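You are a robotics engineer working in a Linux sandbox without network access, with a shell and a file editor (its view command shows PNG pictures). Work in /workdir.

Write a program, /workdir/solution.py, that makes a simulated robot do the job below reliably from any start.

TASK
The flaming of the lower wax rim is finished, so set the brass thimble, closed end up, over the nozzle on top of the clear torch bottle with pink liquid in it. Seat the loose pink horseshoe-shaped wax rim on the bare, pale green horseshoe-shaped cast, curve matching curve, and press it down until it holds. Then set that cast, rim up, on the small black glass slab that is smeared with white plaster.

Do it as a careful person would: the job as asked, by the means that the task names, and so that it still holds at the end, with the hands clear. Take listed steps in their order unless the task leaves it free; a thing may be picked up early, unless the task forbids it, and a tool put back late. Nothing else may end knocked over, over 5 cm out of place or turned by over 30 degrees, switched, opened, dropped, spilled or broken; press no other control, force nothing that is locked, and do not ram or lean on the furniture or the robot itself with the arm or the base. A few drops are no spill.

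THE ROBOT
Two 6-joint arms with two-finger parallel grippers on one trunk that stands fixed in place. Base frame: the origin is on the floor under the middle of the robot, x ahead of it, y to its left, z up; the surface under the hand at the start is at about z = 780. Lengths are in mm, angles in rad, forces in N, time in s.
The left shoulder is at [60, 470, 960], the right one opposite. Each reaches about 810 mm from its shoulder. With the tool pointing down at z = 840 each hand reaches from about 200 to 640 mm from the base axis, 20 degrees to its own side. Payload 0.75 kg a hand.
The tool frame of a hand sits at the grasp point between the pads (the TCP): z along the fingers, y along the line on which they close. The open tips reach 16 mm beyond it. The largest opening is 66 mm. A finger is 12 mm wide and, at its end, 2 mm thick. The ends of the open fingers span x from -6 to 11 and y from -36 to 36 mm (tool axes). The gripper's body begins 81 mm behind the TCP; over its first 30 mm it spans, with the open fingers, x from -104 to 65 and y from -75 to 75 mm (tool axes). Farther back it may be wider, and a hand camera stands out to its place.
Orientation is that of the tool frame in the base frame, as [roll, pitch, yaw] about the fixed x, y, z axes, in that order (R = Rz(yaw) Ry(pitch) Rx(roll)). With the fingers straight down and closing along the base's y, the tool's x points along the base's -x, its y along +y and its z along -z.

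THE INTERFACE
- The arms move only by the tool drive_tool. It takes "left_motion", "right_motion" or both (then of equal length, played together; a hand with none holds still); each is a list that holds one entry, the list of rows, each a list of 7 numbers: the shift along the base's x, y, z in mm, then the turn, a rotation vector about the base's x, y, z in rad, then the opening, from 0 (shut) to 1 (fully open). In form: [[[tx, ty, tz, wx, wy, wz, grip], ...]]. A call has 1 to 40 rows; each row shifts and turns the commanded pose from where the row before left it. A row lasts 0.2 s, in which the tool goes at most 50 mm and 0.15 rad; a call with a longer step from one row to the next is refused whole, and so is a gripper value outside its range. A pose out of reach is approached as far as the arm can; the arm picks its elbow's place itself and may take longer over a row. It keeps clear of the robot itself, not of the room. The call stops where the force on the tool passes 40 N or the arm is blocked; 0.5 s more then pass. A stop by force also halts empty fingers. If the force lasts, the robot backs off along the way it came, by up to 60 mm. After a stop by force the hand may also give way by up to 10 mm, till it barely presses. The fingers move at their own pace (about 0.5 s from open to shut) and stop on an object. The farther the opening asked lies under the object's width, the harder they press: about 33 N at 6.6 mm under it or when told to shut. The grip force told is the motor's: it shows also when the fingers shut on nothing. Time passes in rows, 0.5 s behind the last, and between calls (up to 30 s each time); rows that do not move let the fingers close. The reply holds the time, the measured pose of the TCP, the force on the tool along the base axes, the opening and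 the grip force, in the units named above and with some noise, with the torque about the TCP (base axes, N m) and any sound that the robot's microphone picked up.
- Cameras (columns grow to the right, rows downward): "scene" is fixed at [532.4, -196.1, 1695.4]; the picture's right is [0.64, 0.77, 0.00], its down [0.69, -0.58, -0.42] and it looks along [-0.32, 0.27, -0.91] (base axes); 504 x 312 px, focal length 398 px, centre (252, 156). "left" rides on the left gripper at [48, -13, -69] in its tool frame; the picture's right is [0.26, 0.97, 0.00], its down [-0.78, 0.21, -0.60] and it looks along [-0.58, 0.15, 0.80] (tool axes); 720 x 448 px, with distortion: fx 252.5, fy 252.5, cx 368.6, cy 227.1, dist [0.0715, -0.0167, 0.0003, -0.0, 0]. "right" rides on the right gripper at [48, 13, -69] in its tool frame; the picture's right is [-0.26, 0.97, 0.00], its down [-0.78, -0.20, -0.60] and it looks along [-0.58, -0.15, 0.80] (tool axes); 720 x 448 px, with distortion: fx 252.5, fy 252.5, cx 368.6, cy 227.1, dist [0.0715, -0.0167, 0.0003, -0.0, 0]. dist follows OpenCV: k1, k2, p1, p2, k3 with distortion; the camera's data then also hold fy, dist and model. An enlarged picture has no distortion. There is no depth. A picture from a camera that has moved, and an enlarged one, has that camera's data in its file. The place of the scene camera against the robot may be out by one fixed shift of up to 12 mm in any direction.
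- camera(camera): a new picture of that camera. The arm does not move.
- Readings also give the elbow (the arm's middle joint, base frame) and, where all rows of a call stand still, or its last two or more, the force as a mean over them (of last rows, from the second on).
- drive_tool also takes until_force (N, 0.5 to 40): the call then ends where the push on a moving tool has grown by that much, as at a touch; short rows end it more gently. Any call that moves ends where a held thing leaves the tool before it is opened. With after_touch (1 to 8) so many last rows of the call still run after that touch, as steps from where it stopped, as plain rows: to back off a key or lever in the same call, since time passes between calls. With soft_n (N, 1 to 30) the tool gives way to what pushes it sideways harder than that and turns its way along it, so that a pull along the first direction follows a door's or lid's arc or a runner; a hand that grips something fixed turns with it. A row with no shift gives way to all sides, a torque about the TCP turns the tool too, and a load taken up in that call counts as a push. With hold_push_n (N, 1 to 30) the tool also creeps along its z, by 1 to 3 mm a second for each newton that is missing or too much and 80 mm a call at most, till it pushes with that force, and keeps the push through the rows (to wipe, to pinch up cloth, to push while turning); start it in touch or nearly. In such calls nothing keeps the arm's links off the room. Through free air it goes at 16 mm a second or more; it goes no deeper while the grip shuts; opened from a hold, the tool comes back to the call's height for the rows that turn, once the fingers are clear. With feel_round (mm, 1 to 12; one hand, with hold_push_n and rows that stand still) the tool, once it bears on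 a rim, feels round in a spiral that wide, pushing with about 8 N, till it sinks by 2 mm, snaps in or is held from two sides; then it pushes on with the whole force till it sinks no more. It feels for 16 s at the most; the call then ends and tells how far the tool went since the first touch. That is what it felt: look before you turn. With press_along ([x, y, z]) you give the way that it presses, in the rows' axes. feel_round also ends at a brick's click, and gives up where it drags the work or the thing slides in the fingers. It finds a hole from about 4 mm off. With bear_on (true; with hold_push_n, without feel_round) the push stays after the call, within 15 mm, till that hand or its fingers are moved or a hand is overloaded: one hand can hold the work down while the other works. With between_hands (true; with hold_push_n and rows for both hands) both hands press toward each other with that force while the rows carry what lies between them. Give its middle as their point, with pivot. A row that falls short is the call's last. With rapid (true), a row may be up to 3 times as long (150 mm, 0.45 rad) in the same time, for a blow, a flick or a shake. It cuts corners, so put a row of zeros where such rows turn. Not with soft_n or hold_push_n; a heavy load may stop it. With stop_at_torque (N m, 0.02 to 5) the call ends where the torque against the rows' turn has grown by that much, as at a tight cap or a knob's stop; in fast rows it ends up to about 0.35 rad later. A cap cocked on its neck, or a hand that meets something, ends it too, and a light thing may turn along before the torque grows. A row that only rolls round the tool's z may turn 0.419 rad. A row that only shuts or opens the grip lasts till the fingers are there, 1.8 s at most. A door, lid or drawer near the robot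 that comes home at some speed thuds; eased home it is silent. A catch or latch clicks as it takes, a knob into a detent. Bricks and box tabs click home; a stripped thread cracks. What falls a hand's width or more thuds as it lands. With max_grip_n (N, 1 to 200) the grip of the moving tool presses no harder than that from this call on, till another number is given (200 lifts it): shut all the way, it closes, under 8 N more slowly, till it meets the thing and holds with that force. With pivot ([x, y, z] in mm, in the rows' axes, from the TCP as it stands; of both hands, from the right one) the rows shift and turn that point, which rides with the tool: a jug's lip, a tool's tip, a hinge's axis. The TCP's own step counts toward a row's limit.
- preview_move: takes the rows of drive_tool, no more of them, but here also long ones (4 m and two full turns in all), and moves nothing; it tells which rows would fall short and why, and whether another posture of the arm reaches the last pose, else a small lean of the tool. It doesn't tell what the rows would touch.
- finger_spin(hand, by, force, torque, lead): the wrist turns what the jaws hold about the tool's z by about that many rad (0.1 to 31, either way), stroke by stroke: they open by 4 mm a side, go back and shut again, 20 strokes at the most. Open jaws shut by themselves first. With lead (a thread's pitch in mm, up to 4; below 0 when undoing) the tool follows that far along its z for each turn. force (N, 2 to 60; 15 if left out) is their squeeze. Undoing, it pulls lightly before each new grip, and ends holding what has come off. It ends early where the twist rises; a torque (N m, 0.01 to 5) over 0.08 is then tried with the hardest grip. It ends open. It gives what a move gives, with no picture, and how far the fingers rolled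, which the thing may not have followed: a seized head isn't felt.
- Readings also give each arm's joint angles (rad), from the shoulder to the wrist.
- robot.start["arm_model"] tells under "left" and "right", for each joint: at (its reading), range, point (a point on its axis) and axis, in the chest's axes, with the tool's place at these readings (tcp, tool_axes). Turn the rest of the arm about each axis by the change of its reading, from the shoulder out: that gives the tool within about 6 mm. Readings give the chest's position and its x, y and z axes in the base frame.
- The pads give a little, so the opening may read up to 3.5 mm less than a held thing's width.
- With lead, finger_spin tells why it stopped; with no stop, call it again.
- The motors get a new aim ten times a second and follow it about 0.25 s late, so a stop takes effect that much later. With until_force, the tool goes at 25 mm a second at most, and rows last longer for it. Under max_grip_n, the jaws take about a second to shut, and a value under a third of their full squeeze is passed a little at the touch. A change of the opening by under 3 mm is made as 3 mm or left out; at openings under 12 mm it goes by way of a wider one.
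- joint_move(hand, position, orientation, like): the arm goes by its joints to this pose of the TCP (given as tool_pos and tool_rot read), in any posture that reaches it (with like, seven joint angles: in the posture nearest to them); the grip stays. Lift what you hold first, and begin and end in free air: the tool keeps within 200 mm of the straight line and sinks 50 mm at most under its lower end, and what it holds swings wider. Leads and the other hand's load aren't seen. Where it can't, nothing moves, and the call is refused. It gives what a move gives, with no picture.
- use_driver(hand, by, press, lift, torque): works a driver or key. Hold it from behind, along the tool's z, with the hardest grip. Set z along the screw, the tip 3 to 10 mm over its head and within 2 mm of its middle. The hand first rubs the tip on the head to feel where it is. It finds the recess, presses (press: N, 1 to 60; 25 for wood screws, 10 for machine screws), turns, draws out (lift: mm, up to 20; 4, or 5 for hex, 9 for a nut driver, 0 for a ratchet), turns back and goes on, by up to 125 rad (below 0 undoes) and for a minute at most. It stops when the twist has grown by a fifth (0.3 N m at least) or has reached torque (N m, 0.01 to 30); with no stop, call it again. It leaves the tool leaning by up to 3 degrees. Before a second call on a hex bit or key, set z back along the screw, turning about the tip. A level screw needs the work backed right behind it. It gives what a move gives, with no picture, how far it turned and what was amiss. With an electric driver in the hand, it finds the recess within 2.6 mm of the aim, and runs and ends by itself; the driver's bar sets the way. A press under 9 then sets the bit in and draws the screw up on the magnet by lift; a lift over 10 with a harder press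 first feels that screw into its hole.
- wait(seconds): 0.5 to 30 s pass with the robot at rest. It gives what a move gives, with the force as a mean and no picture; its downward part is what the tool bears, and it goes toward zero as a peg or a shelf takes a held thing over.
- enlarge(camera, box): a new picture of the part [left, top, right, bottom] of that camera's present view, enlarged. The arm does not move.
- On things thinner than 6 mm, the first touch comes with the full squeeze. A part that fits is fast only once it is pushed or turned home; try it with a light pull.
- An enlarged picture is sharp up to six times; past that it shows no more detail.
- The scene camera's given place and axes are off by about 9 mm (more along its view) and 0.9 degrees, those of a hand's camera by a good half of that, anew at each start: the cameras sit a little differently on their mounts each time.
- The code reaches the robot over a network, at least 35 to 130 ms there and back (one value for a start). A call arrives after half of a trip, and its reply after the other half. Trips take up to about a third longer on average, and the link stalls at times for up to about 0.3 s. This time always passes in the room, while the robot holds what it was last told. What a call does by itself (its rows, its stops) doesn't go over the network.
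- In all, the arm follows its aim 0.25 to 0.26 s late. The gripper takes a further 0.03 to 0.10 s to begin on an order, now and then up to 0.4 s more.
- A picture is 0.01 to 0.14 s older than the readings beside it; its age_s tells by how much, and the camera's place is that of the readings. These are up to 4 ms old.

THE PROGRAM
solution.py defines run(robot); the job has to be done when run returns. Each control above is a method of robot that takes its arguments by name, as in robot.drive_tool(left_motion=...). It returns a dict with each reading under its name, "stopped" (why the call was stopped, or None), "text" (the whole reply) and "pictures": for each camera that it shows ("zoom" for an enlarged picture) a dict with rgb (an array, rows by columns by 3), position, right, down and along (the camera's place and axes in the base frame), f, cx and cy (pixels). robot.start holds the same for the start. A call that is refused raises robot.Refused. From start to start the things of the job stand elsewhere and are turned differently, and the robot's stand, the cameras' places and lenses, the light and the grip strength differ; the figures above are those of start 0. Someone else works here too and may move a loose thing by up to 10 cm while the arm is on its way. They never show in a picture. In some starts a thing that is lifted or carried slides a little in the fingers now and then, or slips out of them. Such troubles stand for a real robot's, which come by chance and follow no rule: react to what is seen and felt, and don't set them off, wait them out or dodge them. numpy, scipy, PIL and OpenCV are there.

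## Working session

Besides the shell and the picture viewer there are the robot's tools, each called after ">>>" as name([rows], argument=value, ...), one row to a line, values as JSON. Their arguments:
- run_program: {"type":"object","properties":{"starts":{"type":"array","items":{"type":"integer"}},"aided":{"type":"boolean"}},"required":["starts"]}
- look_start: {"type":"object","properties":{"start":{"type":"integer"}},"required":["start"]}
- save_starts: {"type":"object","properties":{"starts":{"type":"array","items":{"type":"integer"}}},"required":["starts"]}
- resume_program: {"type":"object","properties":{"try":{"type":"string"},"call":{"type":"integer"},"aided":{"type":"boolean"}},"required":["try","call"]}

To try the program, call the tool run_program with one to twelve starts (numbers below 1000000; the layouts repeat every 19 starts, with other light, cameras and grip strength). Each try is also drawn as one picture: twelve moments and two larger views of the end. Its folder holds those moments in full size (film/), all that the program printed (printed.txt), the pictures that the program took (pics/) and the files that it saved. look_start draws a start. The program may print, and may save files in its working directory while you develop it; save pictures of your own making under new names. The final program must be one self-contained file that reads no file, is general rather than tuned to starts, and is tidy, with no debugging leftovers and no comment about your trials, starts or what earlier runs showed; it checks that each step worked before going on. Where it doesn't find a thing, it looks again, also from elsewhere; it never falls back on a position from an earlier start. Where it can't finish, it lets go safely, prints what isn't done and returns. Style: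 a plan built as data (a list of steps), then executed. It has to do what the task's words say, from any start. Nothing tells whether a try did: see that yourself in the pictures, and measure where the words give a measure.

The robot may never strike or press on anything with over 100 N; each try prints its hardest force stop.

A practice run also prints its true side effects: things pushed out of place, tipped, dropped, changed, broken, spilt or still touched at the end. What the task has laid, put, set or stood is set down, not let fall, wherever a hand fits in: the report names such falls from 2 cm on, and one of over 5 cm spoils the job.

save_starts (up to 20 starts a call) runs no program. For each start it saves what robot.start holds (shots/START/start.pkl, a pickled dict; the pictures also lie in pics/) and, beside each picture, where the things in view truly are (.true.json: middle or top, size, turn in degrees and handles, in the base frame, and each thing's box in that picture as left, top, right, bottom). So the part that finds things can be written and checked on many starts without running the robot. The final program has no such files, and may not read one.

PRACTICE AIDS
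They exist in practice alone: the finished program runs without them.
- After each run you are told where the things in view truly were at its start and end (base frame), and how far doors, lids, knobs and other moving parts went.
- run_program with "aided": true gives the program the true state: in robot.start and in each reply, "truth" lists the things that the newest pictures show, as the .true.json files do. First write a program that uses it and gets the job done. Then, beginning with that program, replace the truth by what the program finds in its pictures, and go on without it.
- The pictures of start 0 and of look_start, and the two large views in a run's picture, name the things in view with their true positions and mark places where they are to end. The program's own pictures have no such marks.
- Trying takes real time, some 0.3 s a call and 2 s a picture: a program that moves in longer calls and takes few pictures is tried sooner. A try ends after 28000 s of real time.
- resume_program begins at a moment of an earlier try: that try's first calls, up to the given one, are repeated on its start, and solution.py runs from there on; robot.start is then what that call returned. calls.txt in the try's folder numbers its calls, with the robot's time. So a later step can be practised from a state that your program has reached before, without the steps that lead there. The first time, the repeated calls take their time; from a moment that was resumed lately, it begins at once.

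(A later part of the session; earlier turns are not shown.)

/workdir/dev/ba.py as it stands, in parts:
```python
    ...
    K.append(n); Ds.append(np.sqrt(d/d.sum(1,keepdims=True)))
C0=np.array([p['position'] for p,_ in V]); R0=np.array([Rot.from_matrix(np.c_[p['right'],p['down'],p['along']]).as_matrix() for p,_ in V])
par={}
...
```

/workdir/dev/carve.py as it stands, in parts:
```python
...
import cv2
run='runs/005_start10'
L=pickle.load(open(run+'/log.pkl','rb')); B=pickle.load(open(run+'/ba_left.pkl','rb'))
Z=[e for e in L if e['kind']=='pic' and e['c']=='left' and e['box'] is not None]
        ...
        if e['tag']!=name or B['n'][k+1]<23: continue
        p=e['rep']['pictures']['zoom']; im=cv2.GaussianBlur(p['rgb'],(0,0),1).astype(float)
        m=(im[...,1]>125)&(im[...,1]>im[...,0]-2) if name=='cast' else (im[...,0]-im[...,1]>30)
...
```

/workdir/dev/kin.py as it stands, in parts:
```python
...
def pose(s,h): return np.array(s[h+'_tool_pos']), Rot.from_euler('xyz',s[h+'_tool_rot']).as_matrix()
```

View /workdir/dev/m.png

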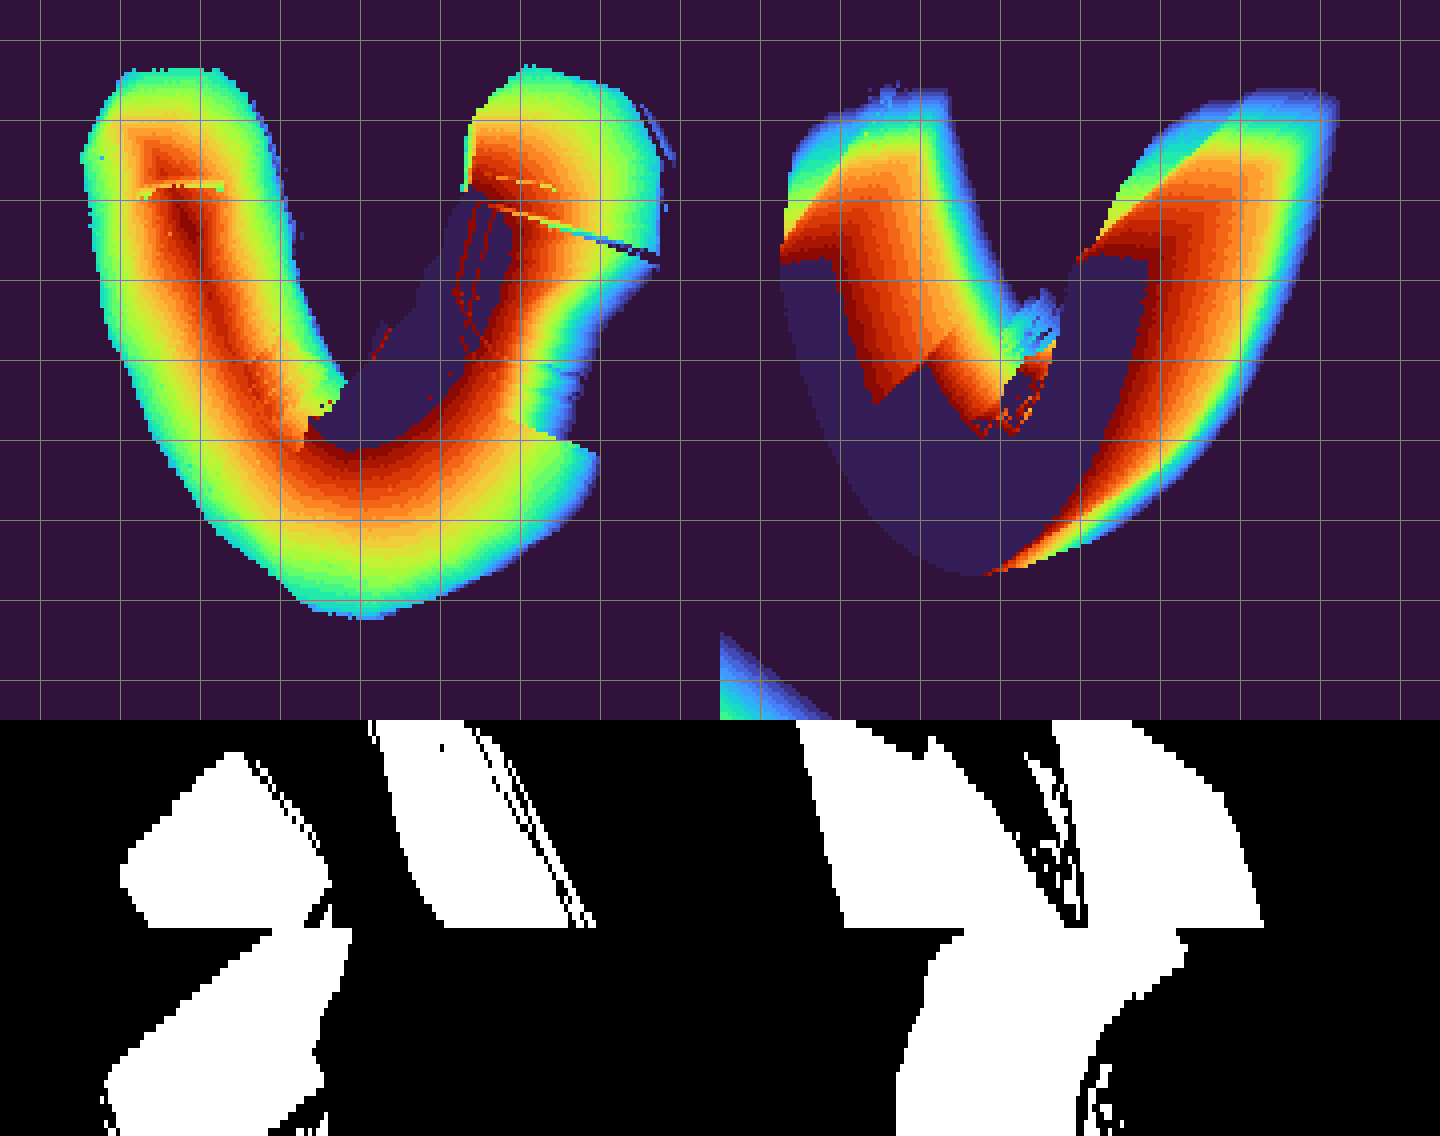

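```bash
cd /workdir; cat > dev/grip.py <<'E'
from kin import *
import cv2
run='runs/005_start10'
L=pickle.load(open(run+'/log.pkl','rb'))
Z=[e for e in L if e['kind']=='pic' and e['tag']=='grip']
out=[]
for e,ax in ((Z[1],0),(Z[0],1)):
    p=e['rep']['pictures']['zoom']; t,R=pose(e['state'],'left')
    a,z=np.meshgrid(np.arange(-200,120,.4),np.arange(-260,40,.4))
    P=t+a[...,None]*R[:,ax]+z[...,None]*R[:,2]-p['position']
    u=(P@p['right'])/(P@p['along'])*p['f']+p['cx']; v=(P@p['down'])/(P@p['along'])*p['f']+p['cy']
    print('view dir in tool',R.T@(t-p['position'])/np.linalg.norm(t-p['position']))
    im=cv2.remap(p['rgb'][...,::-1].copy(),u.astype('f4'),v.astype('f4'),cv2.INTER_CUBIC); im=(255*(im/255.)**0.6).astype('u1')
    for k in range(-200,120,40): cv2.line(im,(int((k+200)/.4),0),(int((k+200)/.4),750),(0,255,255)); cv2.putText(im,str(k),(int((k+200)/.4),740),0,.5,(0,255,255))
    for k in range(-240,40,40): cv2.line(im,(0,int((k+260)/.4)),(800,int((k+260)/.4)),(0,255,255)); cv2.putText(im,str(k),(0,int((k+260)/.4)),0,.5,(0,255,255))
    out.append(im)
cv2.imwrite('dev/m.png',np.hstack(out))
ims=[]
for i in range(0,8):
  for h in ('left','right'):
    m=cv2.imread(f'shots/{i}/pics/000_{h}.png')[110:290,220:520]; ims.append((255*(m/255.)**0.6).astype('u1'))
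cv2.imwrite('dev/m2.png',np.vstack([np.hstack(ims[r:r+4]) for r in range(0,16,4)]))
E
python3 dev/grip.py
```

```text
view dir in tool [-0.09025923 -0.99517511  0.03846792]
view dir in tool [ 0.90713668 -0.10612169  0.40723608]
```

View /workdir/dev/m.png

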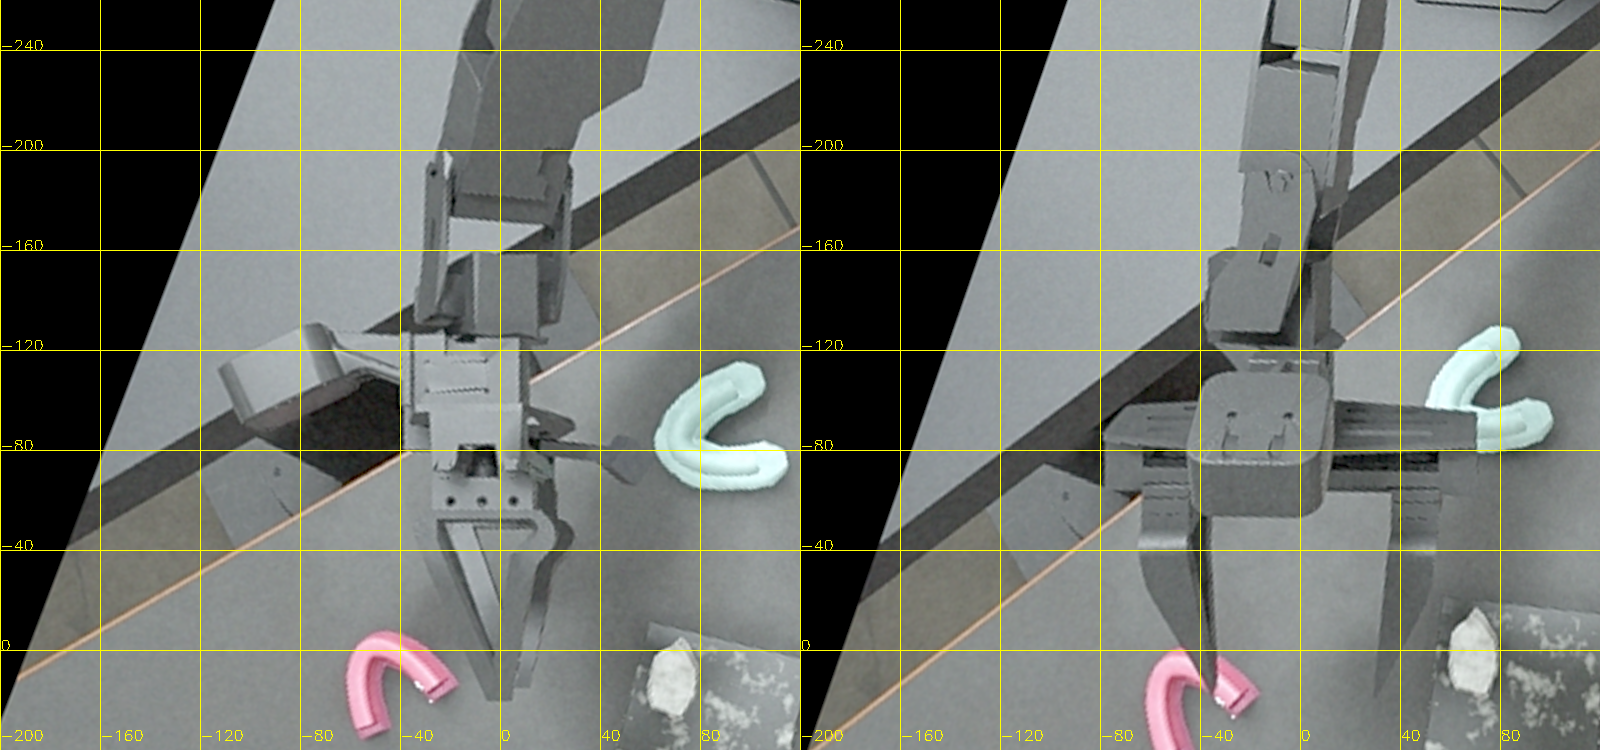

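View /workdir/dev/m2.png

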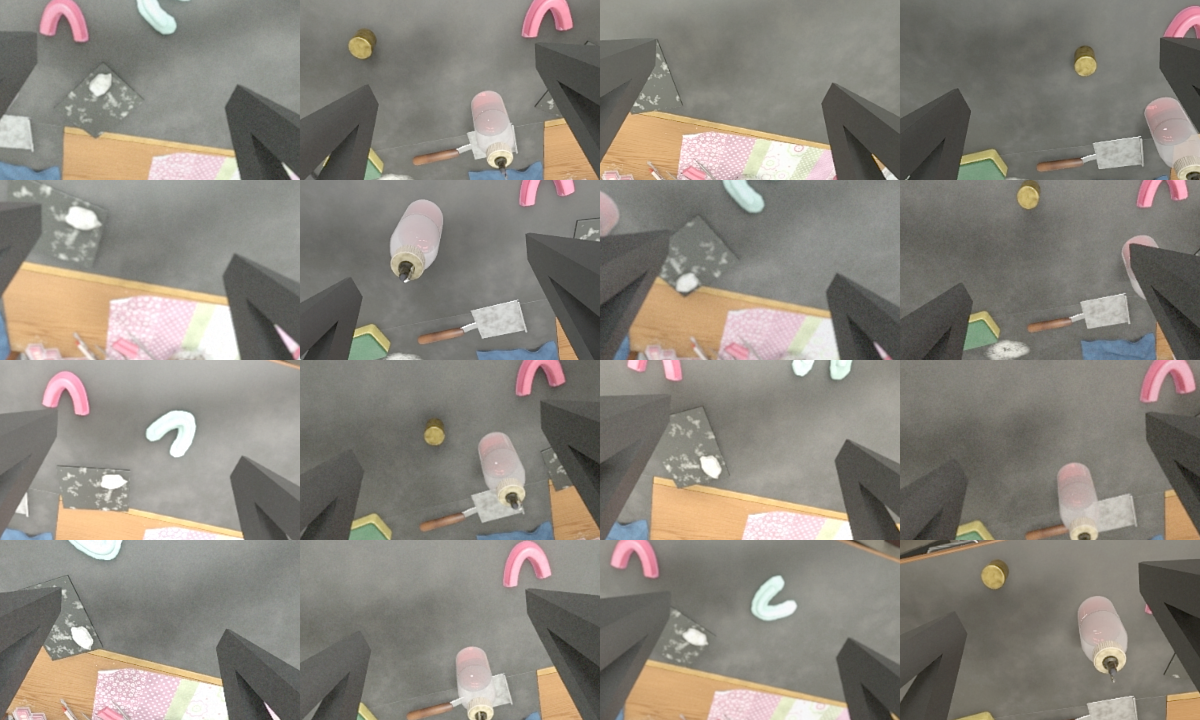

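```bash
cd /workdir; mkdir -p src; cat > src/a_head.py <<'E'
import math
from collections import namedtuple

import cv2
import numpy as np
from scipy.spatial.transform import Rotation

UP = np.array([0.0, 0.0, 1.0])
TABLE = 780.0
FULL_OPENING = 66.0


# ------------------------------------------------------------------ geometry

def turn(vector):
    """Rotation matrix of a rotation vector."""
    return cv2.Rodrigues(np.asarray(vector, float))[0]


def turn_vector(matrix):
    return Rotation.from_matrix(matrix).as_rotvec()


def frame(position=(0, 0, 0), rotation=np.eye(3)):
    pose = np.eye(4)
    pose[:3, :3], pose[:3, 3] = rotation, position
    return pose


def upright(x, y, z, yaw=0.0):
    return frame((x, y, z), turn(UP * yaw))


def small(vector):
    """Pose of a shift and a rotation vector."""
    return frame(vector[:3], turn(vector[3:]))


def difference(pose):
    """Shift and rotation vector of a pose."""
    return np.r_[pose[:3, 3], turn_vector(pose[:3, :3])]


def inverse(pose):
    return frame(-pose[:3, :3].T @ pose[:3, 3], pose[:3, :3].T)


def apply(pose, points):
    return np.asarray(points, float) @ pose[:3, :3].T + pose[:3, 3]


def raised(pose, height):
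    return frame(UP * height) @ pose


def yaw_of(pose):
    return math.atan2(pose[1, 0] - pose[0, 1], pose[0, 0] + pose[1, 1])


def tilt_of(pose):
    return math.acos(np.clip(pose[2, 2], -1, 1))


def wrapped(angle):
    return (angle + math.pi) % (2 * math.pi) - math.pi


def unit(vector):
    return vector / np.linalg.norm(vector, axis=-1, keepdims=True)


def angle_about(axis, a, b):
    """The turn about the axis that takes a toward b."""
    return math.atan2(np.linalg.det([axis, a, b]), a @ b - (a @ axis) * (b @ axis))


def pointing(heading, lean=0.0):
    """Tool rotation whose camera faces the heading, the fingers leaning that way from straight down."""
    return turn(UP * heading) @ turn([0, -lean, 0]) @ np.diag([-1.0, 1.0, -1.0])
E
cat > src/b_arm.py <<'E'


# ------------------------------------------------------------------ the arms

class Kinematics:
    """One arm's six joints, the last three of which meet in the wrist."""

    JOINTS = [0, 1, 3, 4, 5, 6]

    def __init__(self, model, chest):
        self.rest = np.array(model["at"])[self.JOINTS]
        self.limits = np.array(model["range"])[self.JOINTS]
        self.points = np.array(model["point"])[self.JOINTS] + chest
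        self.axes = unit(np.array(model["axis"])[self.JOINTS])
        rotation = Rotation.from_matrix(np.array(model["tool_axes"]).T).as_matrix()
        self.tool = frame(np.array(model["tcp"]) + chest, rotation)
        self.shoulder, self.elbow, self.wrist = self.points[[1, 2, 4]]
        self.links = np.linalg.norm([self.elbow - self.shoulder, self.wrist - self.elbow], axis=1)

    def chain(self, joints):
        """How each link has moved from its place in the model."""
        moved = [np.eye(4)]
        for axis, point, angle in zip(self.axes, self.points, joints - self.rest):
            rotation = turn(axis * angle)
            moved.append(moved[-1] @ frame(point - rotation @ point, rotation))
        return moved[1:]

    def forward(self, joints):
        return self.chain(joints)[-1] @ self.tool

    def jacobian(self, joints):
        chain = self.chain(joints)
        tcp = (chain[-1] @ self.tool)[:3, 3]
        axes = np.array([link[:3, :3] @ axis for link, axis in zip(chain, self.axes)])
        points = np.array([apply(link, point) for link, point in zip(chain, self.points)])
        return np.vstack([np.cross(axes, tcp - points).T, axes.T])

    def solve(self, pose):
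        """Joint angles for a tool pose with the elbow up; None beyond the arm's length."""
        motion = pose @ inverse(self.tool)
        reach, first = apply(motion, self.wrist) - self.shoulder, self.wrist - self.shoulder
        upper, fore = self.links
        bend = [(v @ v - upper ** 2 - fore ** 2) / (2 * upper * fore) for v in (reach, first)]
        if abs(bend[0]) >= 1:
            return None
        a = self.axes
        q = np.zeros(6)
        q[0] = angle_about(a[0], first, reach)
        q[2] = math.acos(bend[0]) - math.acos(bend[1])
        bent = self.elbow - self.shoulder + turn(a[2] * q[2]) @ (self.wrist - self.elbow)
        q[1] = angle_about(a[1], bent, turn(-a[0] * q[0]) @ reach)
        rest = (turn(a[0] * q[0]) @ turn(a[1] * q[1]) @ turn(a[2] * q[2])).T @ motion[:3, :3]
        along = rest @ a[5]
        offset = angle_about(a[4], a[3], a[5])
        q[4] = math.copysign(math.acos(np.clip(a[3] @ along, -1, 1)), offset) - offset
        q[3] = angle_about(a[3], turn(a[4] * q[4]) @ a[5], along)
        q[5] = angle_about(a[5], a[4], (turn(a[3] * q[3]) @ turn(a[4] * q[4])).T @ rest @ a[4])
        return wrapped(q + self.rest)
E
cat > dev/t_kin.py <<'E'
import pickle,time
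np.set_printoptions(precision=3,suppress=True,linewidth=200)
for i in (0,5,13):
  d=pickle.load(open(f'shots/{i}/start.pkl','rb'))
  for h in ('left','right'):
    K=Kinematics(d['arm_model'][h],np.array(d['chest position']))
    rng=np.random.default_rng(0); E=[]
    t=time.time()
    for _ in range(200):
        q=np.array([rng.uniform(0,1.5),rng.uniform(-.3,1),rng.uniform(.4,2.6),rng.uniform(-1,1),rng.uniform(.3,1.9),rng.uniform(-3,3)])
        T=K.forward(q); s=K.solve(T); E.append(np.r_[s-q,difference(inverse(T)@K.forward(s))])
    print(h,np.abs(E).max(0),time.time()-t)
E
cat src/a_head.py src/b_arm.py dev/t_kin.py > dev/_t.py; python3 dev/_t.py
```

```text
left [0.    0.001 0.002 0.    0.001 0.    0.101 0.079 0.052 0.    0.    0.   ] 0.0721285343170166
right [0.001 0.001 0.002 0.001 0.001 0.001 0.107 0.096 0.035 0.    0.    0.   ] 0.06940746307373047
left [0.    0.001 0.003 0.001 0.001 0.001 0.153 0.109 0.053 0.    0.    0.   ] 0.06826543807983398
right [0.001 0.    0.001 0.001 0.    0.    0.068 0.059 0.054 0.    0.    0.   ] 0.07268810272216797
left [0.    0.    0.001 0.    0.    0.    0.054 0.062 0.05  0.    0.    0.   ] 0.07232046127319336
right [0.    0.001 0.002 0.001 0.001 0.001 0.141 0.091 0.026 0.    0.    0.   ] 0.07371187210083008
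```

```bash
cd /workdir; cat > src/c_hand.py <<'E'


class Hand:
    """Drives one arm by its readings, making up for the dead band that friction gives each joint."""

    DEAD_BAND = np.array([0.0035, 0.017, 0.010, 0.002, 0.005, 0.0035])
    MAX_SHIFT, MAX_TURN, MAX_ROWS = 45.0, 0.14, 40

    def __init__(self, robot, side):
        self.robot, self.side = robot, side
        self.kinematics = Kinematics(robot.start["arm_model"][side], np.array(robot.start["chest position"]))
        self.read(robot.start)
        self.aim = self.pose
        self.grip = 1.0
        self.band = self.DEAD_BAND.copy()
        self.bias = np.zeros(6)
        self.sense = np.zeros(6)

    def read(self, reply):
        self.reply = reply
        rotation = Rotation.from_euler("xyz", reply[self.side + "_tool_rot"]).as_matrix()
        self.pose = frame(reply[self.side + "_tool_pos"], rotation)
        self.width = reply[self.side + "_grip_width"]
        told = np.array(reply[self.side + "_joint angles"])[Kinematics.JOINTS]
        solved = self.kinematics.solve(self.pose)
        self.joints = solved if solved is not None and np.abs(solved - told).max() < 0.006 else told

    def send(self, aims, **options):
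        """Plays the commanded poses, one to a row; tells whether the arm went through them all."""
        rows, last = [], self.aim
        for aim in aims:
            shift, spin = aim[:3, 3] - last[:3, 3], turn_vector(aim[:3, :3] @ last[:3, :3].T)
            count = int(max(np.linalg.norm(shift) / self.MAX_SHIFT, np.linalg.norm(spin) / self.MAX_TURN)) + 1
            rows += [[float(v) for v in np.r_[shift / count, spin / count, self.grip]]] * count
            last = aim
        for first in range(0, len(rows), self.MAX_ROWS):
            motion = {self.side + "_motion": [rows[first:first + self.MAX_ROWS]]}
            self.read(self.robot.drive_tool(**motion, **options))
            if self.reply["stopped"] or "out of reach" in self.reply["text"]:
                self.aim, self.bias, self.sense = self.pose, np.zeros(6), np.zeros(6)
                return False
        self.aim = last
        return True

    def follow(self, path, **options):
        """Takes the joints through a path of joint angles."""
        start, before, sense, aims = self.joints, self.sense, self.sense, []
        for last, joints in zip([start] + path, path):
            sense = np.where(np.abs(joints - last) > 0.0008, np.sign(joints - last), sense)
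            aims.append(self.kinematics.forward(joints - self.bias + sense * self.band))
        if not self.send(aims, **options):
            return False
        miss = self.joints - path[-1]
        if np.abs(self.joints - start).max() < 0.2:
            crossed = (sense * before < 0) & (sense * (self.joints - start) > 0.003)
            change = np.where(crossed, -0.35 * sense * miss, 0.0)
            band = np.clip(self.band + change, 0.5 * self.DEAD_BAND, 2 * self.DEAD_BAND)
            miss, self.band = miss + sense * (band - self.band), band
        self.bias, self.sense = self.bias + miss, sense
        return True

    def line(self, goal, stride):
        """Joint angles along the straight way to a pose."""
        shift = goal[:3, 3] - self.pose[:3, 3]
        spin = turn_vector(goal[:3, :3] @ self.pose[:3, :3].T)
        count = int(max(np.linalg.norm(shift) / stride, np.linalg.norm(spin) / 0.1)) + 1
        return [self.kinematics.solve(frame(self.pose[:3, 3] + shift * k / count, turn(spin * k / count) @ self.pose[:3, :3]))
                for k in range(1, count + 1)]

    def swing(self, start, goal, stride=30.0):
        """Joint angles between two postures, easing in and out."""
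        length = np.linalg.norm(self.kinematics.forward(goal)[:3, 3] - self.kinematics.forward(start)[:3, 3])
        count = int(1.4 * max(length / stride, np.abs(goal - start).max() / 0.13)) + 2
        return [start + (goal - start) * (1 - math.cos(math.pi * k / count)) / 2 for k in range(1, count + 1)]
E
cat > dev/exp2_head.py <<'E'


import pickle
D=math.radians
class Rec:
    "records all calls"
    def __init__(s,r): s.r=r; s.start=r.start; s.Refused=r.Refused; s.log=[dict(f='start',rep=r.start,tag='',k={})]; s.tag=''
    def __getattr__(s,n):
        def f(**k):
            rep=getattr(s.r,n)(**k); s.log.append(dict(f=n,k=k,rep=rep,tag=s.tag)); return rep
        return f
    def save(s):
        out=[]
        for e in s.log:
            rep=dict(e['rep']); rep['pictures']={c:{**p,'rgb':cv2.imencode('.png',p['rgb'])[1]} for c,p in rep['pictures'].items()}
            out.append({**e,'rep':rep})
        pickle.dump(out,open('log.pkl','wb'))
def proj0(pic,P):
    d=np.atleast_2d(P)-pic['position']; z=d@pic['along']
    x=d@pic['right']/z; y=d@pic['down']/z
    if 'dist' in pic:
        r2=x*x+y*y; k=1+pic['dist'][0]*r2+pic['dist'][1]*r2*r2; x=x*k;y=y*k
    return np.c_[pic['f']*x+pic['cx'],pic['f']*y+pic['cy']]
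def boxat(pic,P,r):
    u=proj0(pic,P)[0]; z=(np.array(P)-pic['position'])@pic['along']; d=np.linalg.norm(np.array(P)-pic['position'])
    s=pic['f']*r*d/z/z; H,W=pic['rgb'].shape[:2]
    return [int(v) for v in [max(0,u[0]-s),max(0,u[1]-s),min(W,u[0]+s),min(H,u[1]+s)]]
def feasible(hand,T):
    q=hand.kinematics.solve(T)
    if q is None or q[2]<0.55 or q[4]<0.25 or (q<hand.kinematics.limits[:,0]+.1).any() or (q>hand.kinematics.limits[:,1]-.1).any(): return None
    return q
def goq(hand,q):
    ok=hand.follow(hand.swing(hand.joints,q))
    if not ok: print('STOP',hand.reply['stopped'],[l for l in hand.reply['text'].split('\n') if 'reach' in l])
def orbit(rb,hand,C,views,r,tag,zmin,full=True):
    az=math.atan2(*(C-hand.kinematics.shoulder)[1::-1]); sg=1 if hand.side=='left' else -1
    for yaw,lean,dist in views:
        R=pointing(az+D(yaw),D(lean))
        cam=np.array([48,-13*sg,-69.]); look=unit(np.array([-.36,.11*sg,.92]))
        p=C-R@look*dist-R@cam; p[2]=max(p[2],zmin)
        q=feasible(hand,frame(p,R))
        if q is None: continue
        rb.tag=tag; goq(hand,q)
        pic=rb.camera(camera=hand.side)['pictures'][hand.side]
        rb.enlarge(camera=hand.side,box=boxat(pic,C,r))
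E
cat > dev/e3.py <<'E'
def run(robot):
    np.set_printoptions(precision=1,suppress=True,linewidth=200)
    rb=Rec(robot); L=Hand(rb,'left'); R=Hand(rb,'right')
    home={h:h.kinematics.solve(frame([230,s*330,1050],pointing(0))) for h,s in ((L,1),(R,-1))}
    goq(R,home[R]); goq(L,L.kinematics.solve(frame([330,120,950],pointing(-.8))))
    C=np.array([344,20,790.])
    V=[(y,l,d) for y in (-160,-130,-100,-70,-35,0,35,70,100,130,160) for l,d in ((-20,160),(25,150))]
    orbit(rb,L,C,V,50,'rim',850)
    goq(L,L.kinematics.solve(frame([330,200,900],pointing(-.8))))
    # precision of small moves
    rng=np.random.default_rng(1); rb.tag='fine'
    for P in ([330,200,860],[400,80,860]):
        T0=frame(P,pointing(-.5,.2)); goq(L,L.kinematics.solve(T0))
        for k in range(8):
            T=small(np.r_[rng.uniform(-8,8,3),0,0,0])@T0; s=''
            for it in range(3):
                L.follow(L.line(T,10)); s+=f' {L.pose[:3,3]-T[:3,3]} {np.degrees(np.linalg.norm(difference(inverse(T)@L.pose)[3:])):.2f}'
            print(s,L.band*1000,L.bias*1000)
    goq(L,L.kinematics.solve(frame([330,200,950],pointing(-.8)))); goq(L,home[L])
    goq(R,R.kinematics.solve(frame([330,-250,1020],pointing(.6))))
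    orbit(rb,R,np.array([401,-193,915.]),[(y,l,d) for y in (-120,-70,-30,10,50,90,130) for l,d in ((0,150),(35,170))],45,'torch',985)
    goq(R,R.kinematics.solve(frame([330,-250,1020],pointing(.6))));goq(R,home[R])
    rb.save()
E
cat > dev/mk.sh <<'E'
cd /workdir; cat src/[a-y]*.py dev/exp2_head.py $1 > solution.py; python3 -m py_compile solution.py
E
bash dev/mk.sh dev/e3.py
```

```text
(no output)
```

>>> run_program(starts=[10])

```text
start 10: the program ran to its end; ended at 166 s after 142 calls; force stops 0; side effects: none; picture: runs/006_start10/film.png
truly, at the start (base frame, mm): tall snuffing thimble middle [372.0, -84.0, 797.0], turned 132.0 degrees; torch head middle [401.0, -193.0, 916.0], turned 62.0 degrees; lower jaw cast middle [318.0, 251.0, 791.0], turned -13.0 degrees; mixing slab middle [469.0, 158.0, 782.0], turned 137.0 degrees; plaster lump middle [427.0, 163.0, 789.0], turned 140.0 degrees; lower wax rim middle [344.0, 20.0, 790.0], turned -90.0 degrees; alcohol torch middle [401.0, -193.0, 843.0], turned 62.0 degrees; hot rim plate middle [570.0, -134.0, 789.0], turned -87.0 degrees
truly, at the end (base frame, mm): tall snuffing thimble middle [372.0, -84.0, 797.0], turned 132.0 degrees; torch head middle [401.0, -193.0, 916.0], turned 62.0 degrees; lower jaw cast middle [331.0, 350.0, 791.0], turned -21.0 degrees; mixing slab middle [469.0, 158.0, 782.0], turned 137.0 degrees; alcohol torch middle [401.0, -193.0, 843.0], turned 62.0 degrees; plaster lump middle [427.0, 163.0, 789.0], turned 140.0 degrees; sponge middle [555.0, -350.0, 796.0]; lower wax rim middle [344.0, 20.0, 790.0], turned -90.0 degrees
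truly, parts that move: tooth box lid turns from 0 (shut) to 170 (open) degrees: -0 at the start, -0 to -0 on the way, -0 at the end; tooth box lid turns from 0 (shut) to 170 (open) degrees: -0 at the start, -0 to -0 on the way, -0 at the end; tooth box lid turns from 0 (shut) to 170 (open) degrees: -0 at the start, -0 to -0 on the way, -0 at the end; tooth box lid turns from 0 (shut) to 170 (open) degrees: -0 at the start, -0 to -0 on the way, -0 at the end; curing box door turns from 0 (shut) to 115 (open) degrees: 0 at the start, 0 to 0 on the way, 0 at the end; start button slides from 0 (shut) to 3 (open) mm: -0 at the start, -0 to -0 on the way, -0 at the end
 [ 0.7  0.9 -0.9] 0.42 [ 0.6  1.  -0.5] 0.50 [ 0.6 -1.6  1.5] 0.20 [ 1.8 15.6  8.2  1.6  4.2  1.8] [ -7.5 -11.4  16.3  16.   -4.4 -23.2]
 [-0.5  0.6 -0.7] 0.18 [ 0.6 -0.6  0. ] 0.18 [-0.8  0.9 -1.3] 0.18 [ 1.8 15.6  6.9  1.6  3.5  1.8] [-10.4  -6.8  14.7  23.6  -0.5 -33.4]
 [ 1.  -0.4  1.4] 0.33 [-1.3  0.4 -0.2] 0.20 [ 0.5  0.1 -0.3] 0.20 [ 1.8 15.6  6.9  1.   2.6  1.8] [-11.   -9.1  14.5  24.8  -0.2 -34.4]
 [ 0.7 -0.5  0.6] 0.54 [-0.5  0.7  0.6] 0.33 [-0.5 -0.5 -0.2] 0.34 [ 1.8 15.3  5.9  1.   2.5  3.6] [ -5.9 -10.1  13.4  13.8   6.4 -21.7]
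 [-0.2 -0.1  0.3] 0.47 [ 0.7 -0.2 -0.2] 0.33 [ 0.7 -0.3  0.2] 0.36 [ 1.8 15.3  5.9  1.   2.5  1.8] [ -6.   -9.9  12.1   9.9   2.1 -16.5]
 [-0.8  1.2 -0.6] 0.41 [-0.5  0.5 -0.3] 0.27 [ 0.3 -0.7  0.5] 0.46 [ 3.3 16.   5.9  1.   2.5  1.8] [ -7.7 -10.   14.8  20.1   2.8 -28.1]
 [ 1.3 -1.6  0.6] 0.28 [-0.8  0.   0.4] 0.08 [ 1.1  1.1 -0. ] 0.36 [ 1.8 17.2  8.4  1.   2.5  2. ] [ -9.3 -12.5  16.3  21.2  -2.7 -33.2]
 [ 0.2 -1.5  0.7] 0.23 [-1.1  1.5  0.1] 0.32 [-0.3  0.3 -1.8] 0.31 [ 1.8 15.6  7.   1.   2.7  2. ] [ -3.8 -12.5  16.1   9.9   0.6 -16.9]
 [-1.4 -1.  -1.2] 0.23 [-0.2 -0.6  0.5] 0.43 [ 0.1 -0.7 -1. ] 0.44 [ 2.7 15.6  7.1  1.   2.5  1.8] [ -3.1   0.9  20.   13.2 -11.4 -11.6]
 [ 0.3  1.5 -1.8] 0.28 [ 0.1 -0.3  0.8] 0.18 [-0.3 -0.5 -0.9] 0.15 [ 3.  15.6  6.   1.3  2.5  1.8] [ -2.3   3.2  21.8   9.  -11.5 -10. ]
 [-1.1  0.5  3.5] 0.25 [ 1.  -0.5 -0.8] 0.30 [-0.1  0.1  0.4] 0.43 [ 3.4 19.4  8.5  1.3  2.5  1.8] [ -3.5   0.3  20.   11.2  -8.4 -11.3]
 [-0.   0.4 -0.7] 0.13 [ 0.6  0.9 -0.2] 0.27 [ 0.3 -1.3  1.3] 0.24 [ 2.8 19.4  7.9  1.   2.5  1.8] [ -6.    0.4  17.6  13.4  -8.4 -12.2]
 [-0.4  1.4 -1.1] 0.37 [-1.8  1.4 -1.7] 0.49 [-0.3 -0.6 -0.1] 0.31 [ 2.8 19.4  7.2  1.   2.5  1.8] [ -2.9  -0.8  25.2   6.8 -10.9 -11.1]
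 [ 0.9 -0.2  0.2] 0.27 [ 0.4 -0.6  0.9] 0.37 [-0.7  1.1 -0.9] 0.38 [ 2.8 20.3  7.2  1.   2.5  2.4] [ -5.2  -2.7  26.8   9.6 -13.7  -9.2]
 [ 0.  -0.3 -0.4] 0.46 [ 0.7 -1.  -0.3] 0.12 [ 0.4 -0.7  1.9] 0.25 [ 2.8 20.3  5.8  1.   2.5  1.8] [ -5.3   1.   17.9  12.  -10.2 -16.1]
 [-0.5 -0.1 -0.1] 0.12 [-0.4  0.4 -0.3] 0.12 [ 0.1  1.6 -0.9] 0.54 [ 2.8 19.9  5.8  1.   2.5  1.8] [ -5.4  -0.6  25.1   7.5 -11.2 -14.9]
```

```bash
cd /workdir; cat > dev/lib.py <<'E'
import glob,pickle,sys,time,json
exec(''.join(open(f).read() for f in sorted(glob.glob('/workdir/src/[a-y]*.py'))))
np.set_printoptions(precision=2,suppress=True,linewidth=220)
def load(run):
    L=pickle.load(open(glob.glob(f'/workdir/runs/{run}*/log.pkl')[0],'rb'))
    for e in L:
        for p in e['rep']['pictures'].values():
            if p['rgb'].ndim<3: p['rgb']=cv2.imdecode(p['rgb'],1)
    return L
def rpose(s,h): return frame(s[h+'_tool_pos'],Rotation.from_euler('xyz',s[h+'_tool_rot']).as_matrix())
E
cat > dev/a4.py <<'E'
from lib import *
np.set_printoptions(precision=1)
L=load('006'); s=L[0]['rep']; K=Kinematics(s['arm_model']['left'],np.array(s['chest position']))
aim=rpose(s,'left'); pq=pc=np.zeros(6); n=0
for e in L[1:]:
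    if e['f']=='drive_tool' and 'left_motion' in e['k']:
        for r in e['k']['left_motion'][0]: aim=frame(aim[:3,3]+r[:3],turn(r[3:6])@aim[:3,:3])
        q=K.solve(rpose(e['rep'],'left')); c=K.solve(aim)
        if n<42: print(e['tag'],'dcmd',np.clip((c-pc)*1000,-99,99),'dq',np.clip((q-pq)*1000,-99,99),'lag',(q-c)*1000)
        pq,pc=q,c; n+=1
E
python3 dev/a4.py
```

```text
 dcmd [99.  99.  99.   0.1 99.  99. ] dq [99. 99. 99. 11. 99. 99.] lag [ -7.7 -12.3  -4.9  11.   13.2  -3. ]
rim dcmd [ 99.  99.  99. -99. -99. -99.] dq [ 99.   99.   83.8 -99.  -99.  -99. ] lag [  3.4   0.  -24.3  -7.   55.9  14.6]
rim dcmd [ 65.4  68.  -99.  -99.   99.   99. ] dq [ 56.5  67.  -99.  -99.   99.   99. ] lag [ -5.5  -0.9  -9.   22.1  39.  -26.3]
rim dcmd [ 39.1  99.  -99.  -38.1  99.   99. ] dq [ 36.2  99.  -99.  -35.3  99.   99. ] lag [ -8.4   1.6 -11.1  24.9  34.  -29.1]
rim dcmd [-99.  99. -99.  99.  99. -99.] dq [-99.  99. -99.  99.  99. -99.] lag [  2.4  14.4 -23.6  -5.3  45.9  13.4]
rim dcmd [ 99.  -65.8 -32.4 -99.   44.9  99. ] dq [ 99.  -36.  -18.8 -99.   26.9  99. ] lag [ -9.6  44.2 -10.   25.4  27.8 -21.4]
rim dcmd [-99. -99.  99.  99. -99. -99.] dq [-99. -99.  99.  99. -99. -99.] lag [ -1.7  41.  -21.   -2.   43.5   4.4]
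rim dcmd [ 79.3 -99.   99.    5.1 -99.   99. ] dq [ 70.  -99.   99.   26.9 -99.   99. ] lag [-11.   28.6  -5.4  19.8  31.5 -21.2]
rim dcmd [ 99.  -52.7  97.8 -99.  -99.   99. ] dq [ 99.  -61.4  99.  -99.  -99.   99. ] lag [-12.   19.9   7.   53.3   3.4 -61.7]
rim dcmd [ 99.  99. -99. -99.  99.  99.] dq [ 99.   82.2 -99.  -99.   99.   99. ] lag [ -2.9 -19.5  29.7  -1.3 -12.5  -6.3]
rim dcmd [-99.   99.  -99.   99.   99.  -80.9] dq [-99.   99.  -99.   99.   99.  -74.9] lag [  4.1 -34.   62.1 -10.6 -34.9  -0.3]
rim dcmd [ 99. -99.  99. -99. -99.  99.] dq [ 99. -99.  99. -99. -99.  99.] lag [  0.7  24.9  18.4 -11.2  -7.1   5.4]
rim dcmd [-99.   52.1 -99.   99.   99.  -99. ] dq [-99.    8.2 -99.   99.   99.  -99. ] lag [  8.8 -18.9  32.  -19.6 -16.2   9.1]
rim dcmd [ 99.  99. -99. -99.  99.  99.] dq [ 99.  99. -99. -99.  99.  99.] lag [  1.6 -16.6  36.3  -9.8 -10.4   1.8]
rim dcmd [-99.  -99.   99.   99.  -99.  -57.7] dq [-99.  -99.   99.   99.  -99.  -33.5] lag [  9.6  27.3  -0.2 -32.4   7.9  26.1]
rim dcmd [ 73.9 -99.   99.  -99.  -99.   99. ] dq [ 67.1 -99.   99.  -99.  -99.   99. ] lag [  2.9  31.3 -12.9 -30.7  32.7  23.2]
rim dcmd [-99. -99.  99. -99.  99. -99.] dq [-99. -99.  99. -99.  99. -99.] lag [ -6.7  11.2   1.6  18.    2.1 -12. ]
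fine dcmd [ 56.1  -3.5  99.  -99.  -99.   99. ] dq [ 53.3  -9.3  99.  -99.  -99.   99. ] lag [ -9.5   5.5   4.7  22.4   7.3 -25.8]
fine dcmd [-26.2  38.8  23.   -3.  -21.3 -14.4] dq [-24.1   7.4  22.6   2.7 -21.7 -23. ] lag [ -7.4 -25.9   4.3  28.1   6.9 -34.5]
fine dcmd [  8.5 -34.8   0.4  -5.7   0.4  19.1] dq [  5.1  -3.9   5.6 -16.5  -7.4  28.9] lag [-10.7   4.9   9.5  17.3  -0.9 -24.7]
fine dcmd [ -0.2  32.6 -25.2  14.8  17.8 -16.7] dq [  1.3   0.7 -10.3  11.8  10.2 -13.4] lag [ -9.2 -27.   24.5  14.3  -8.6 -21.4]
fine dcmd [  4.3  23.2 -47.9   0.7  28.4   6.3] dq [  3.3  23.7 -46.3   3.2  28.8  -0.5] lag [-10.2 -26.5  26.1  16.8  -8.1 -28.2]
fine dcmd [ 1.  -0.5 -1.6 -5.8 -0.4  3.3] dq [ 0.1  2.8 -7.2  0.4  4.4 -0.5] lag [-11.1 -23.1  20.4  23.   -3.3 -32.1]
fine dcmd [  0.9 -34.6  22.1  -2.9 -13.2   3.8] dq [-0.1 -2.7  9.6 -0.7 -6.9  0.9] lag [-12.1   8.9   7.8  25.3   3.  -35. ]
fine dcmd [  1.9 -11.6   3.7  -2.1  12.3   3.6] dq [  3.6 -12.9   0.4  -9.9   7.8  12.2] lag [-10.4   7.5   4.5  17.5  -1.5 -26.4]
fine dcmd [ -5.2  32.6   3.3  11.   -7.7 -12.1] dq [ -1.   -0.4   6.2  11.6  -1.4 -11.4] lag [ -6.2 -25.5   7.5  18.    4.8 -25.7]
fine dcmd [ -0.6   1.8 -16.7  -5.8  -1.    6.3] dq [-3.6  2.6 -2.9  2.  -3.4 -4.1] lag [ -9.2 -24.7  21.3  25.8   2.4 -36. ]
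fine dcmd [ 22.8 -65.8  64.  -12.3 -13.   28.8] dq [ 22.1 -35.5  50.2 -22.2 -15.7  45.4] lag [ -9.9   5.6   7.5  15.9  -0.3 -19.4]
fine dcmd [ -6.3  31.6   0.1  11.9   7.9 -20.1] dq [ -0.4  -1.5   1.    2.8   7.4 -11.4] lag [ -4.1 -27.5   8.3   6.7  -0.8 -10.8]
fine dcmd [ -2.4   2.5 -14.7   7.2  -9.7  -5.2] dq [ -2.4   4.5  -3.8  13.3   0.  -12.5] lag [ -4.1 -25.4  19.2  12.8   8.9 -18.1]
fine dcmd [-11.6  14.   -4.2  -5.8 -14.4  -5.3] dq [-14.3  11.2  -1.3   5.4 -19.  -19.6] lag [ -6.8 -28.1  22.1  24.    4.3 -32.3]
fine dcmd [ 6.2  2.7 -2.9 -9.2  9.6 21.4] dq [  3.5   4.   -3.5 -14.9   2.2  23.9] lag [ -9.5 -26.9  21.4  18.3  -3.  -29.9]
fine dcmd [ -4.3 -31.9   0.7   7.7   2.3 -13.1] dq [ 1.   0.4 -2.7 -1.7  5.   2.1] lag [ -4.2   5.4  17.9   8.9  -0.4 -14.7]
fine dcmd [ 18.3  49.3 -33.8   4.7  15.3   9.1] dq [ 10.2  16.7 -28.5  16.1  12.1  -5.1] lag [-12.2 -27.2  23.3  20.4  -3.6 -28.8]
fine dcmd [  4.5   2.   -5.3 -13.5   3.2  10.6] dq [  5.6   0.9  -2.  -14.7   0.8  18.6] lag [-11.2 -28.3  26.6  19.1  -6.1 -20.8]
fine dcmd [ -7.7   1.1  -3.3   5.3   2.5 -11.5] dq [ -0.8   3.4  -9.3   5.3   8.9 -17. ] lag [ -4.3 -25.9  20.7  19.1   0.3 -26.3]
fine dcmd [ 11.  -57.5  28.1  -3.8   6.6  16. ] dq [  4.6 -22.1   9.2  -1.6   8.2  16.6] lag [-10.7   9.5   1.8  21.2   1.9 -25.6]
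fine dcmd [-0.2 -3.4  7.2 -0.2 -6.6 -7.6] dq [ 1.2 -6.1  9.7 -0.1 -2.5 -3.4] lag [ -9.3   6.7   4.3  21.3   6.1 -21.4]
fine dcmd [ -7.9  37.2 -19.3  -0.    5.8  -0.8] dq [ -6.1   0.7   1.2   0.9  -5.4 -10.5] lag [ -7.5 -29.7  24.7  22.2  -5.2 -31.1]
fine dcmd [ -4.9 -45.1  -0.9   4.9  15.4  -3.3] dq [ -1.6 -10.4  -3.5  -0.5  14.4   1.8] lag [ -4.2   4.9  22.1  16.8  -6.1 -26. ]
fine dcmd [-3.3 -0.2 19.4  3.4  0.9 -5.1] dq [-2.3 -3.5  6.4 -0.8  4.8  1.5] lag [ -3.2   1.6   9.1  12.5  -2.2 -19.5]
fine dcmd [ -1.   37.9 -17.9   4.2  -8.9  -6.5] dq [ 0.3  8.2 -4.   0.6 -3.4 -1.9] lag [ -1.9 -28.1  23.1   8.9   3.3 -14.8]
```

```bash
cd /workdir; cat > dev/e4.py <<'E'
def run(robot):
    rb=Rec(robot); L=Hand(rb,'left')
    def rows(tag,rs,**k):
        rb.tag=tag; rb.drive_tool(left_motion=[[[float(v) for v in r] for r in rs]],**k)
    rows('go',[[8,10,-20,0,0,0,1]]*8)
    for i in range(5): rows('zero',[[0,0,0,0,0,0,1]])
    for i in range(6): rows('tinyrot',[[0,0,0,0,0,1e-4,1]])
    for i in range(6): rows('tinyshift',[[0,0,.01,0,0,0,1]])
    for i in range(6): rows('down+tinyrot',[[0,0,-2,0,0,1e-4,1]])
    for i in range(6): rows('down',[[0,0,-2,0,0,0,1]])
    for i in range(6): rows('yaw.01',[[0,0,0,0,0,.01,1]])
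    for i in range(6): rows('pitch.01',[[0,0,0,0,-.01,0,1]])
    for i in range(6): rows('yawbig',[[0,0,0,0,0,.12*(-1)**i,1]]*10)
    for i in range(6): rows('pitchbig',[[0,0,0,0,-.1*(-1)**i,0,1]]*4)
    for i in range(6): rows('xbig',[[20*(-1)**i,0,0,0,0,0,1]]*4)
    for i in range(6): rows('grip',[[0,0,0,0,0,0,i%2]]*2)
    rows('out',[[10,-10,0,0,0,0,1]]*6)
    for i in range(4): rows('grip',[[0,0,0,0,0,0,i%2]]*2)
    rows('out',[[3,-3,0,0,0,0,1]]*4)
    for i in range(4): rows('griphalf',[[0,0,0,0,0,0,.5+.5*(i%2)]]*2)
    rb.save()
E
bash dev/mk.sh dev/e4.py
cat > dev/a4.py <<'E'
from lib import *
np.set_printoptions(precision=1)
L=load(sys.argv[1]); s=L[0]['rep']; K=Kinematics(s['arm_model']['left'],np.array(s['chest position']))
aim=rpose(s,'left'); pq=pc=np.zeros(6); n=0
for e in L[1:]:
    if e['f']=='drive_tool' and 'left_motion' in e['k']:
        for r in e['k']['left_motion'][0]: aim=frame(aim[:3,3]+r[:3],turn(r[3:6])@aim[:3,:3])
        T=rpose(e['rep'],'left');q=K.solve(T); c=K.solve(aim)
        print(f"{e['tag']:12s}",'lag',(q-c)*1000,T[:3,3]-aim[:3,3],(turn_vector(T[:3,:3]@aim[:3,:3].T)*1000).round(),np.array(e['rep']['left_wrist_force']).round())
E
```

```text
(no output)
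```

>>> run_program(starts=[0])

```text
start 0: the program ran to its end; ended at 92 s after 76 calls; force stops 0; side effects: none; picture: runs/007_start0/film.png
truly, at the start (base frame, mm): tall snuffing thimble middle [325.0, -228.0, 797.0], turned -35.0 degrees; torch head middle [473.0, -75.0, 916.0], turned 21.0 degrees; lower jaw cast middle [295.0, 145.0, 791.0], turned -15.0 degrees; mixing slab middle [476.0, 79.0, 782.0], turned 144.0 degrees; lower wax rim middle [344.0, 20.0, 790.0], turned -90.0 degrees; alcohol torch middle [473.0, -75.0, 843.0], turned 21.0 degrees; plaster lump middle [434.0, 79.0, 789.0], turned 147.0 degrees; hot rim plate middle [570.0, -134.0, 789.0], turned -87.0 degrees
truly, at the end (base frame, mm): tall snuffing thimble middle [325.0, -228.0, 797.0], turned -35.0 degrees; torch head middle [473.0, -75.0, 916.0], turned 21.0 degrees; lower jaw cast middle [295.0, 145.0, 791.0], turned -15.0 degrees; mixing slab middle [476.0, 79.0, 782.0], turned 144.0 degrees; plaster lump middle [434.0, 79.0, 789.0], turned 147.0 degrees; lower wax rim middle [344.0, 20.0, 790.0], turned -90.0 degrees; alcohol torch middle [473.0, -75.0, 843.0], turned 21.0 degrees; wax stick middle [679.0, 243.0, 785.0], turned -117.0 degrees; hot rim plate middle [570.0, -134.0, 789.0], turned -87.0 degrees; wax stick middle [694.0, 239.0, 786.0], turned -120.0 degrees; wax spatula middle [684.0, 280.0, 790.0], turned -130.0 degrees; wax scoop middle [732.0, 184.0, 783.0], turned 37.0 degrees; red pen middle [746.0, 184.0, 784.0], turned 37.0 degrees; pliers handle middle [732.0, 249.0, 784.0], turned to 0.0 degrees (shut 0.0, open -22.0); tooth box lid middle [757.0, 79.0, 793.0], turned to -0.0 degrees (shut 0.0, open 170.0); tooth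 box middle [757.0, 79.0, 785.0], turned -164.0 degrees
truly, parts that move: pliers handle turns from 0 (shut) to -22 (open) degrees: 0 at the start, 0 to 0 on the way, 0 at the end; tooth box lid turns from 0 (shut) to 170 (open) degrees: -0 at the start, -0 to -0 on the way, -0 at the end
```

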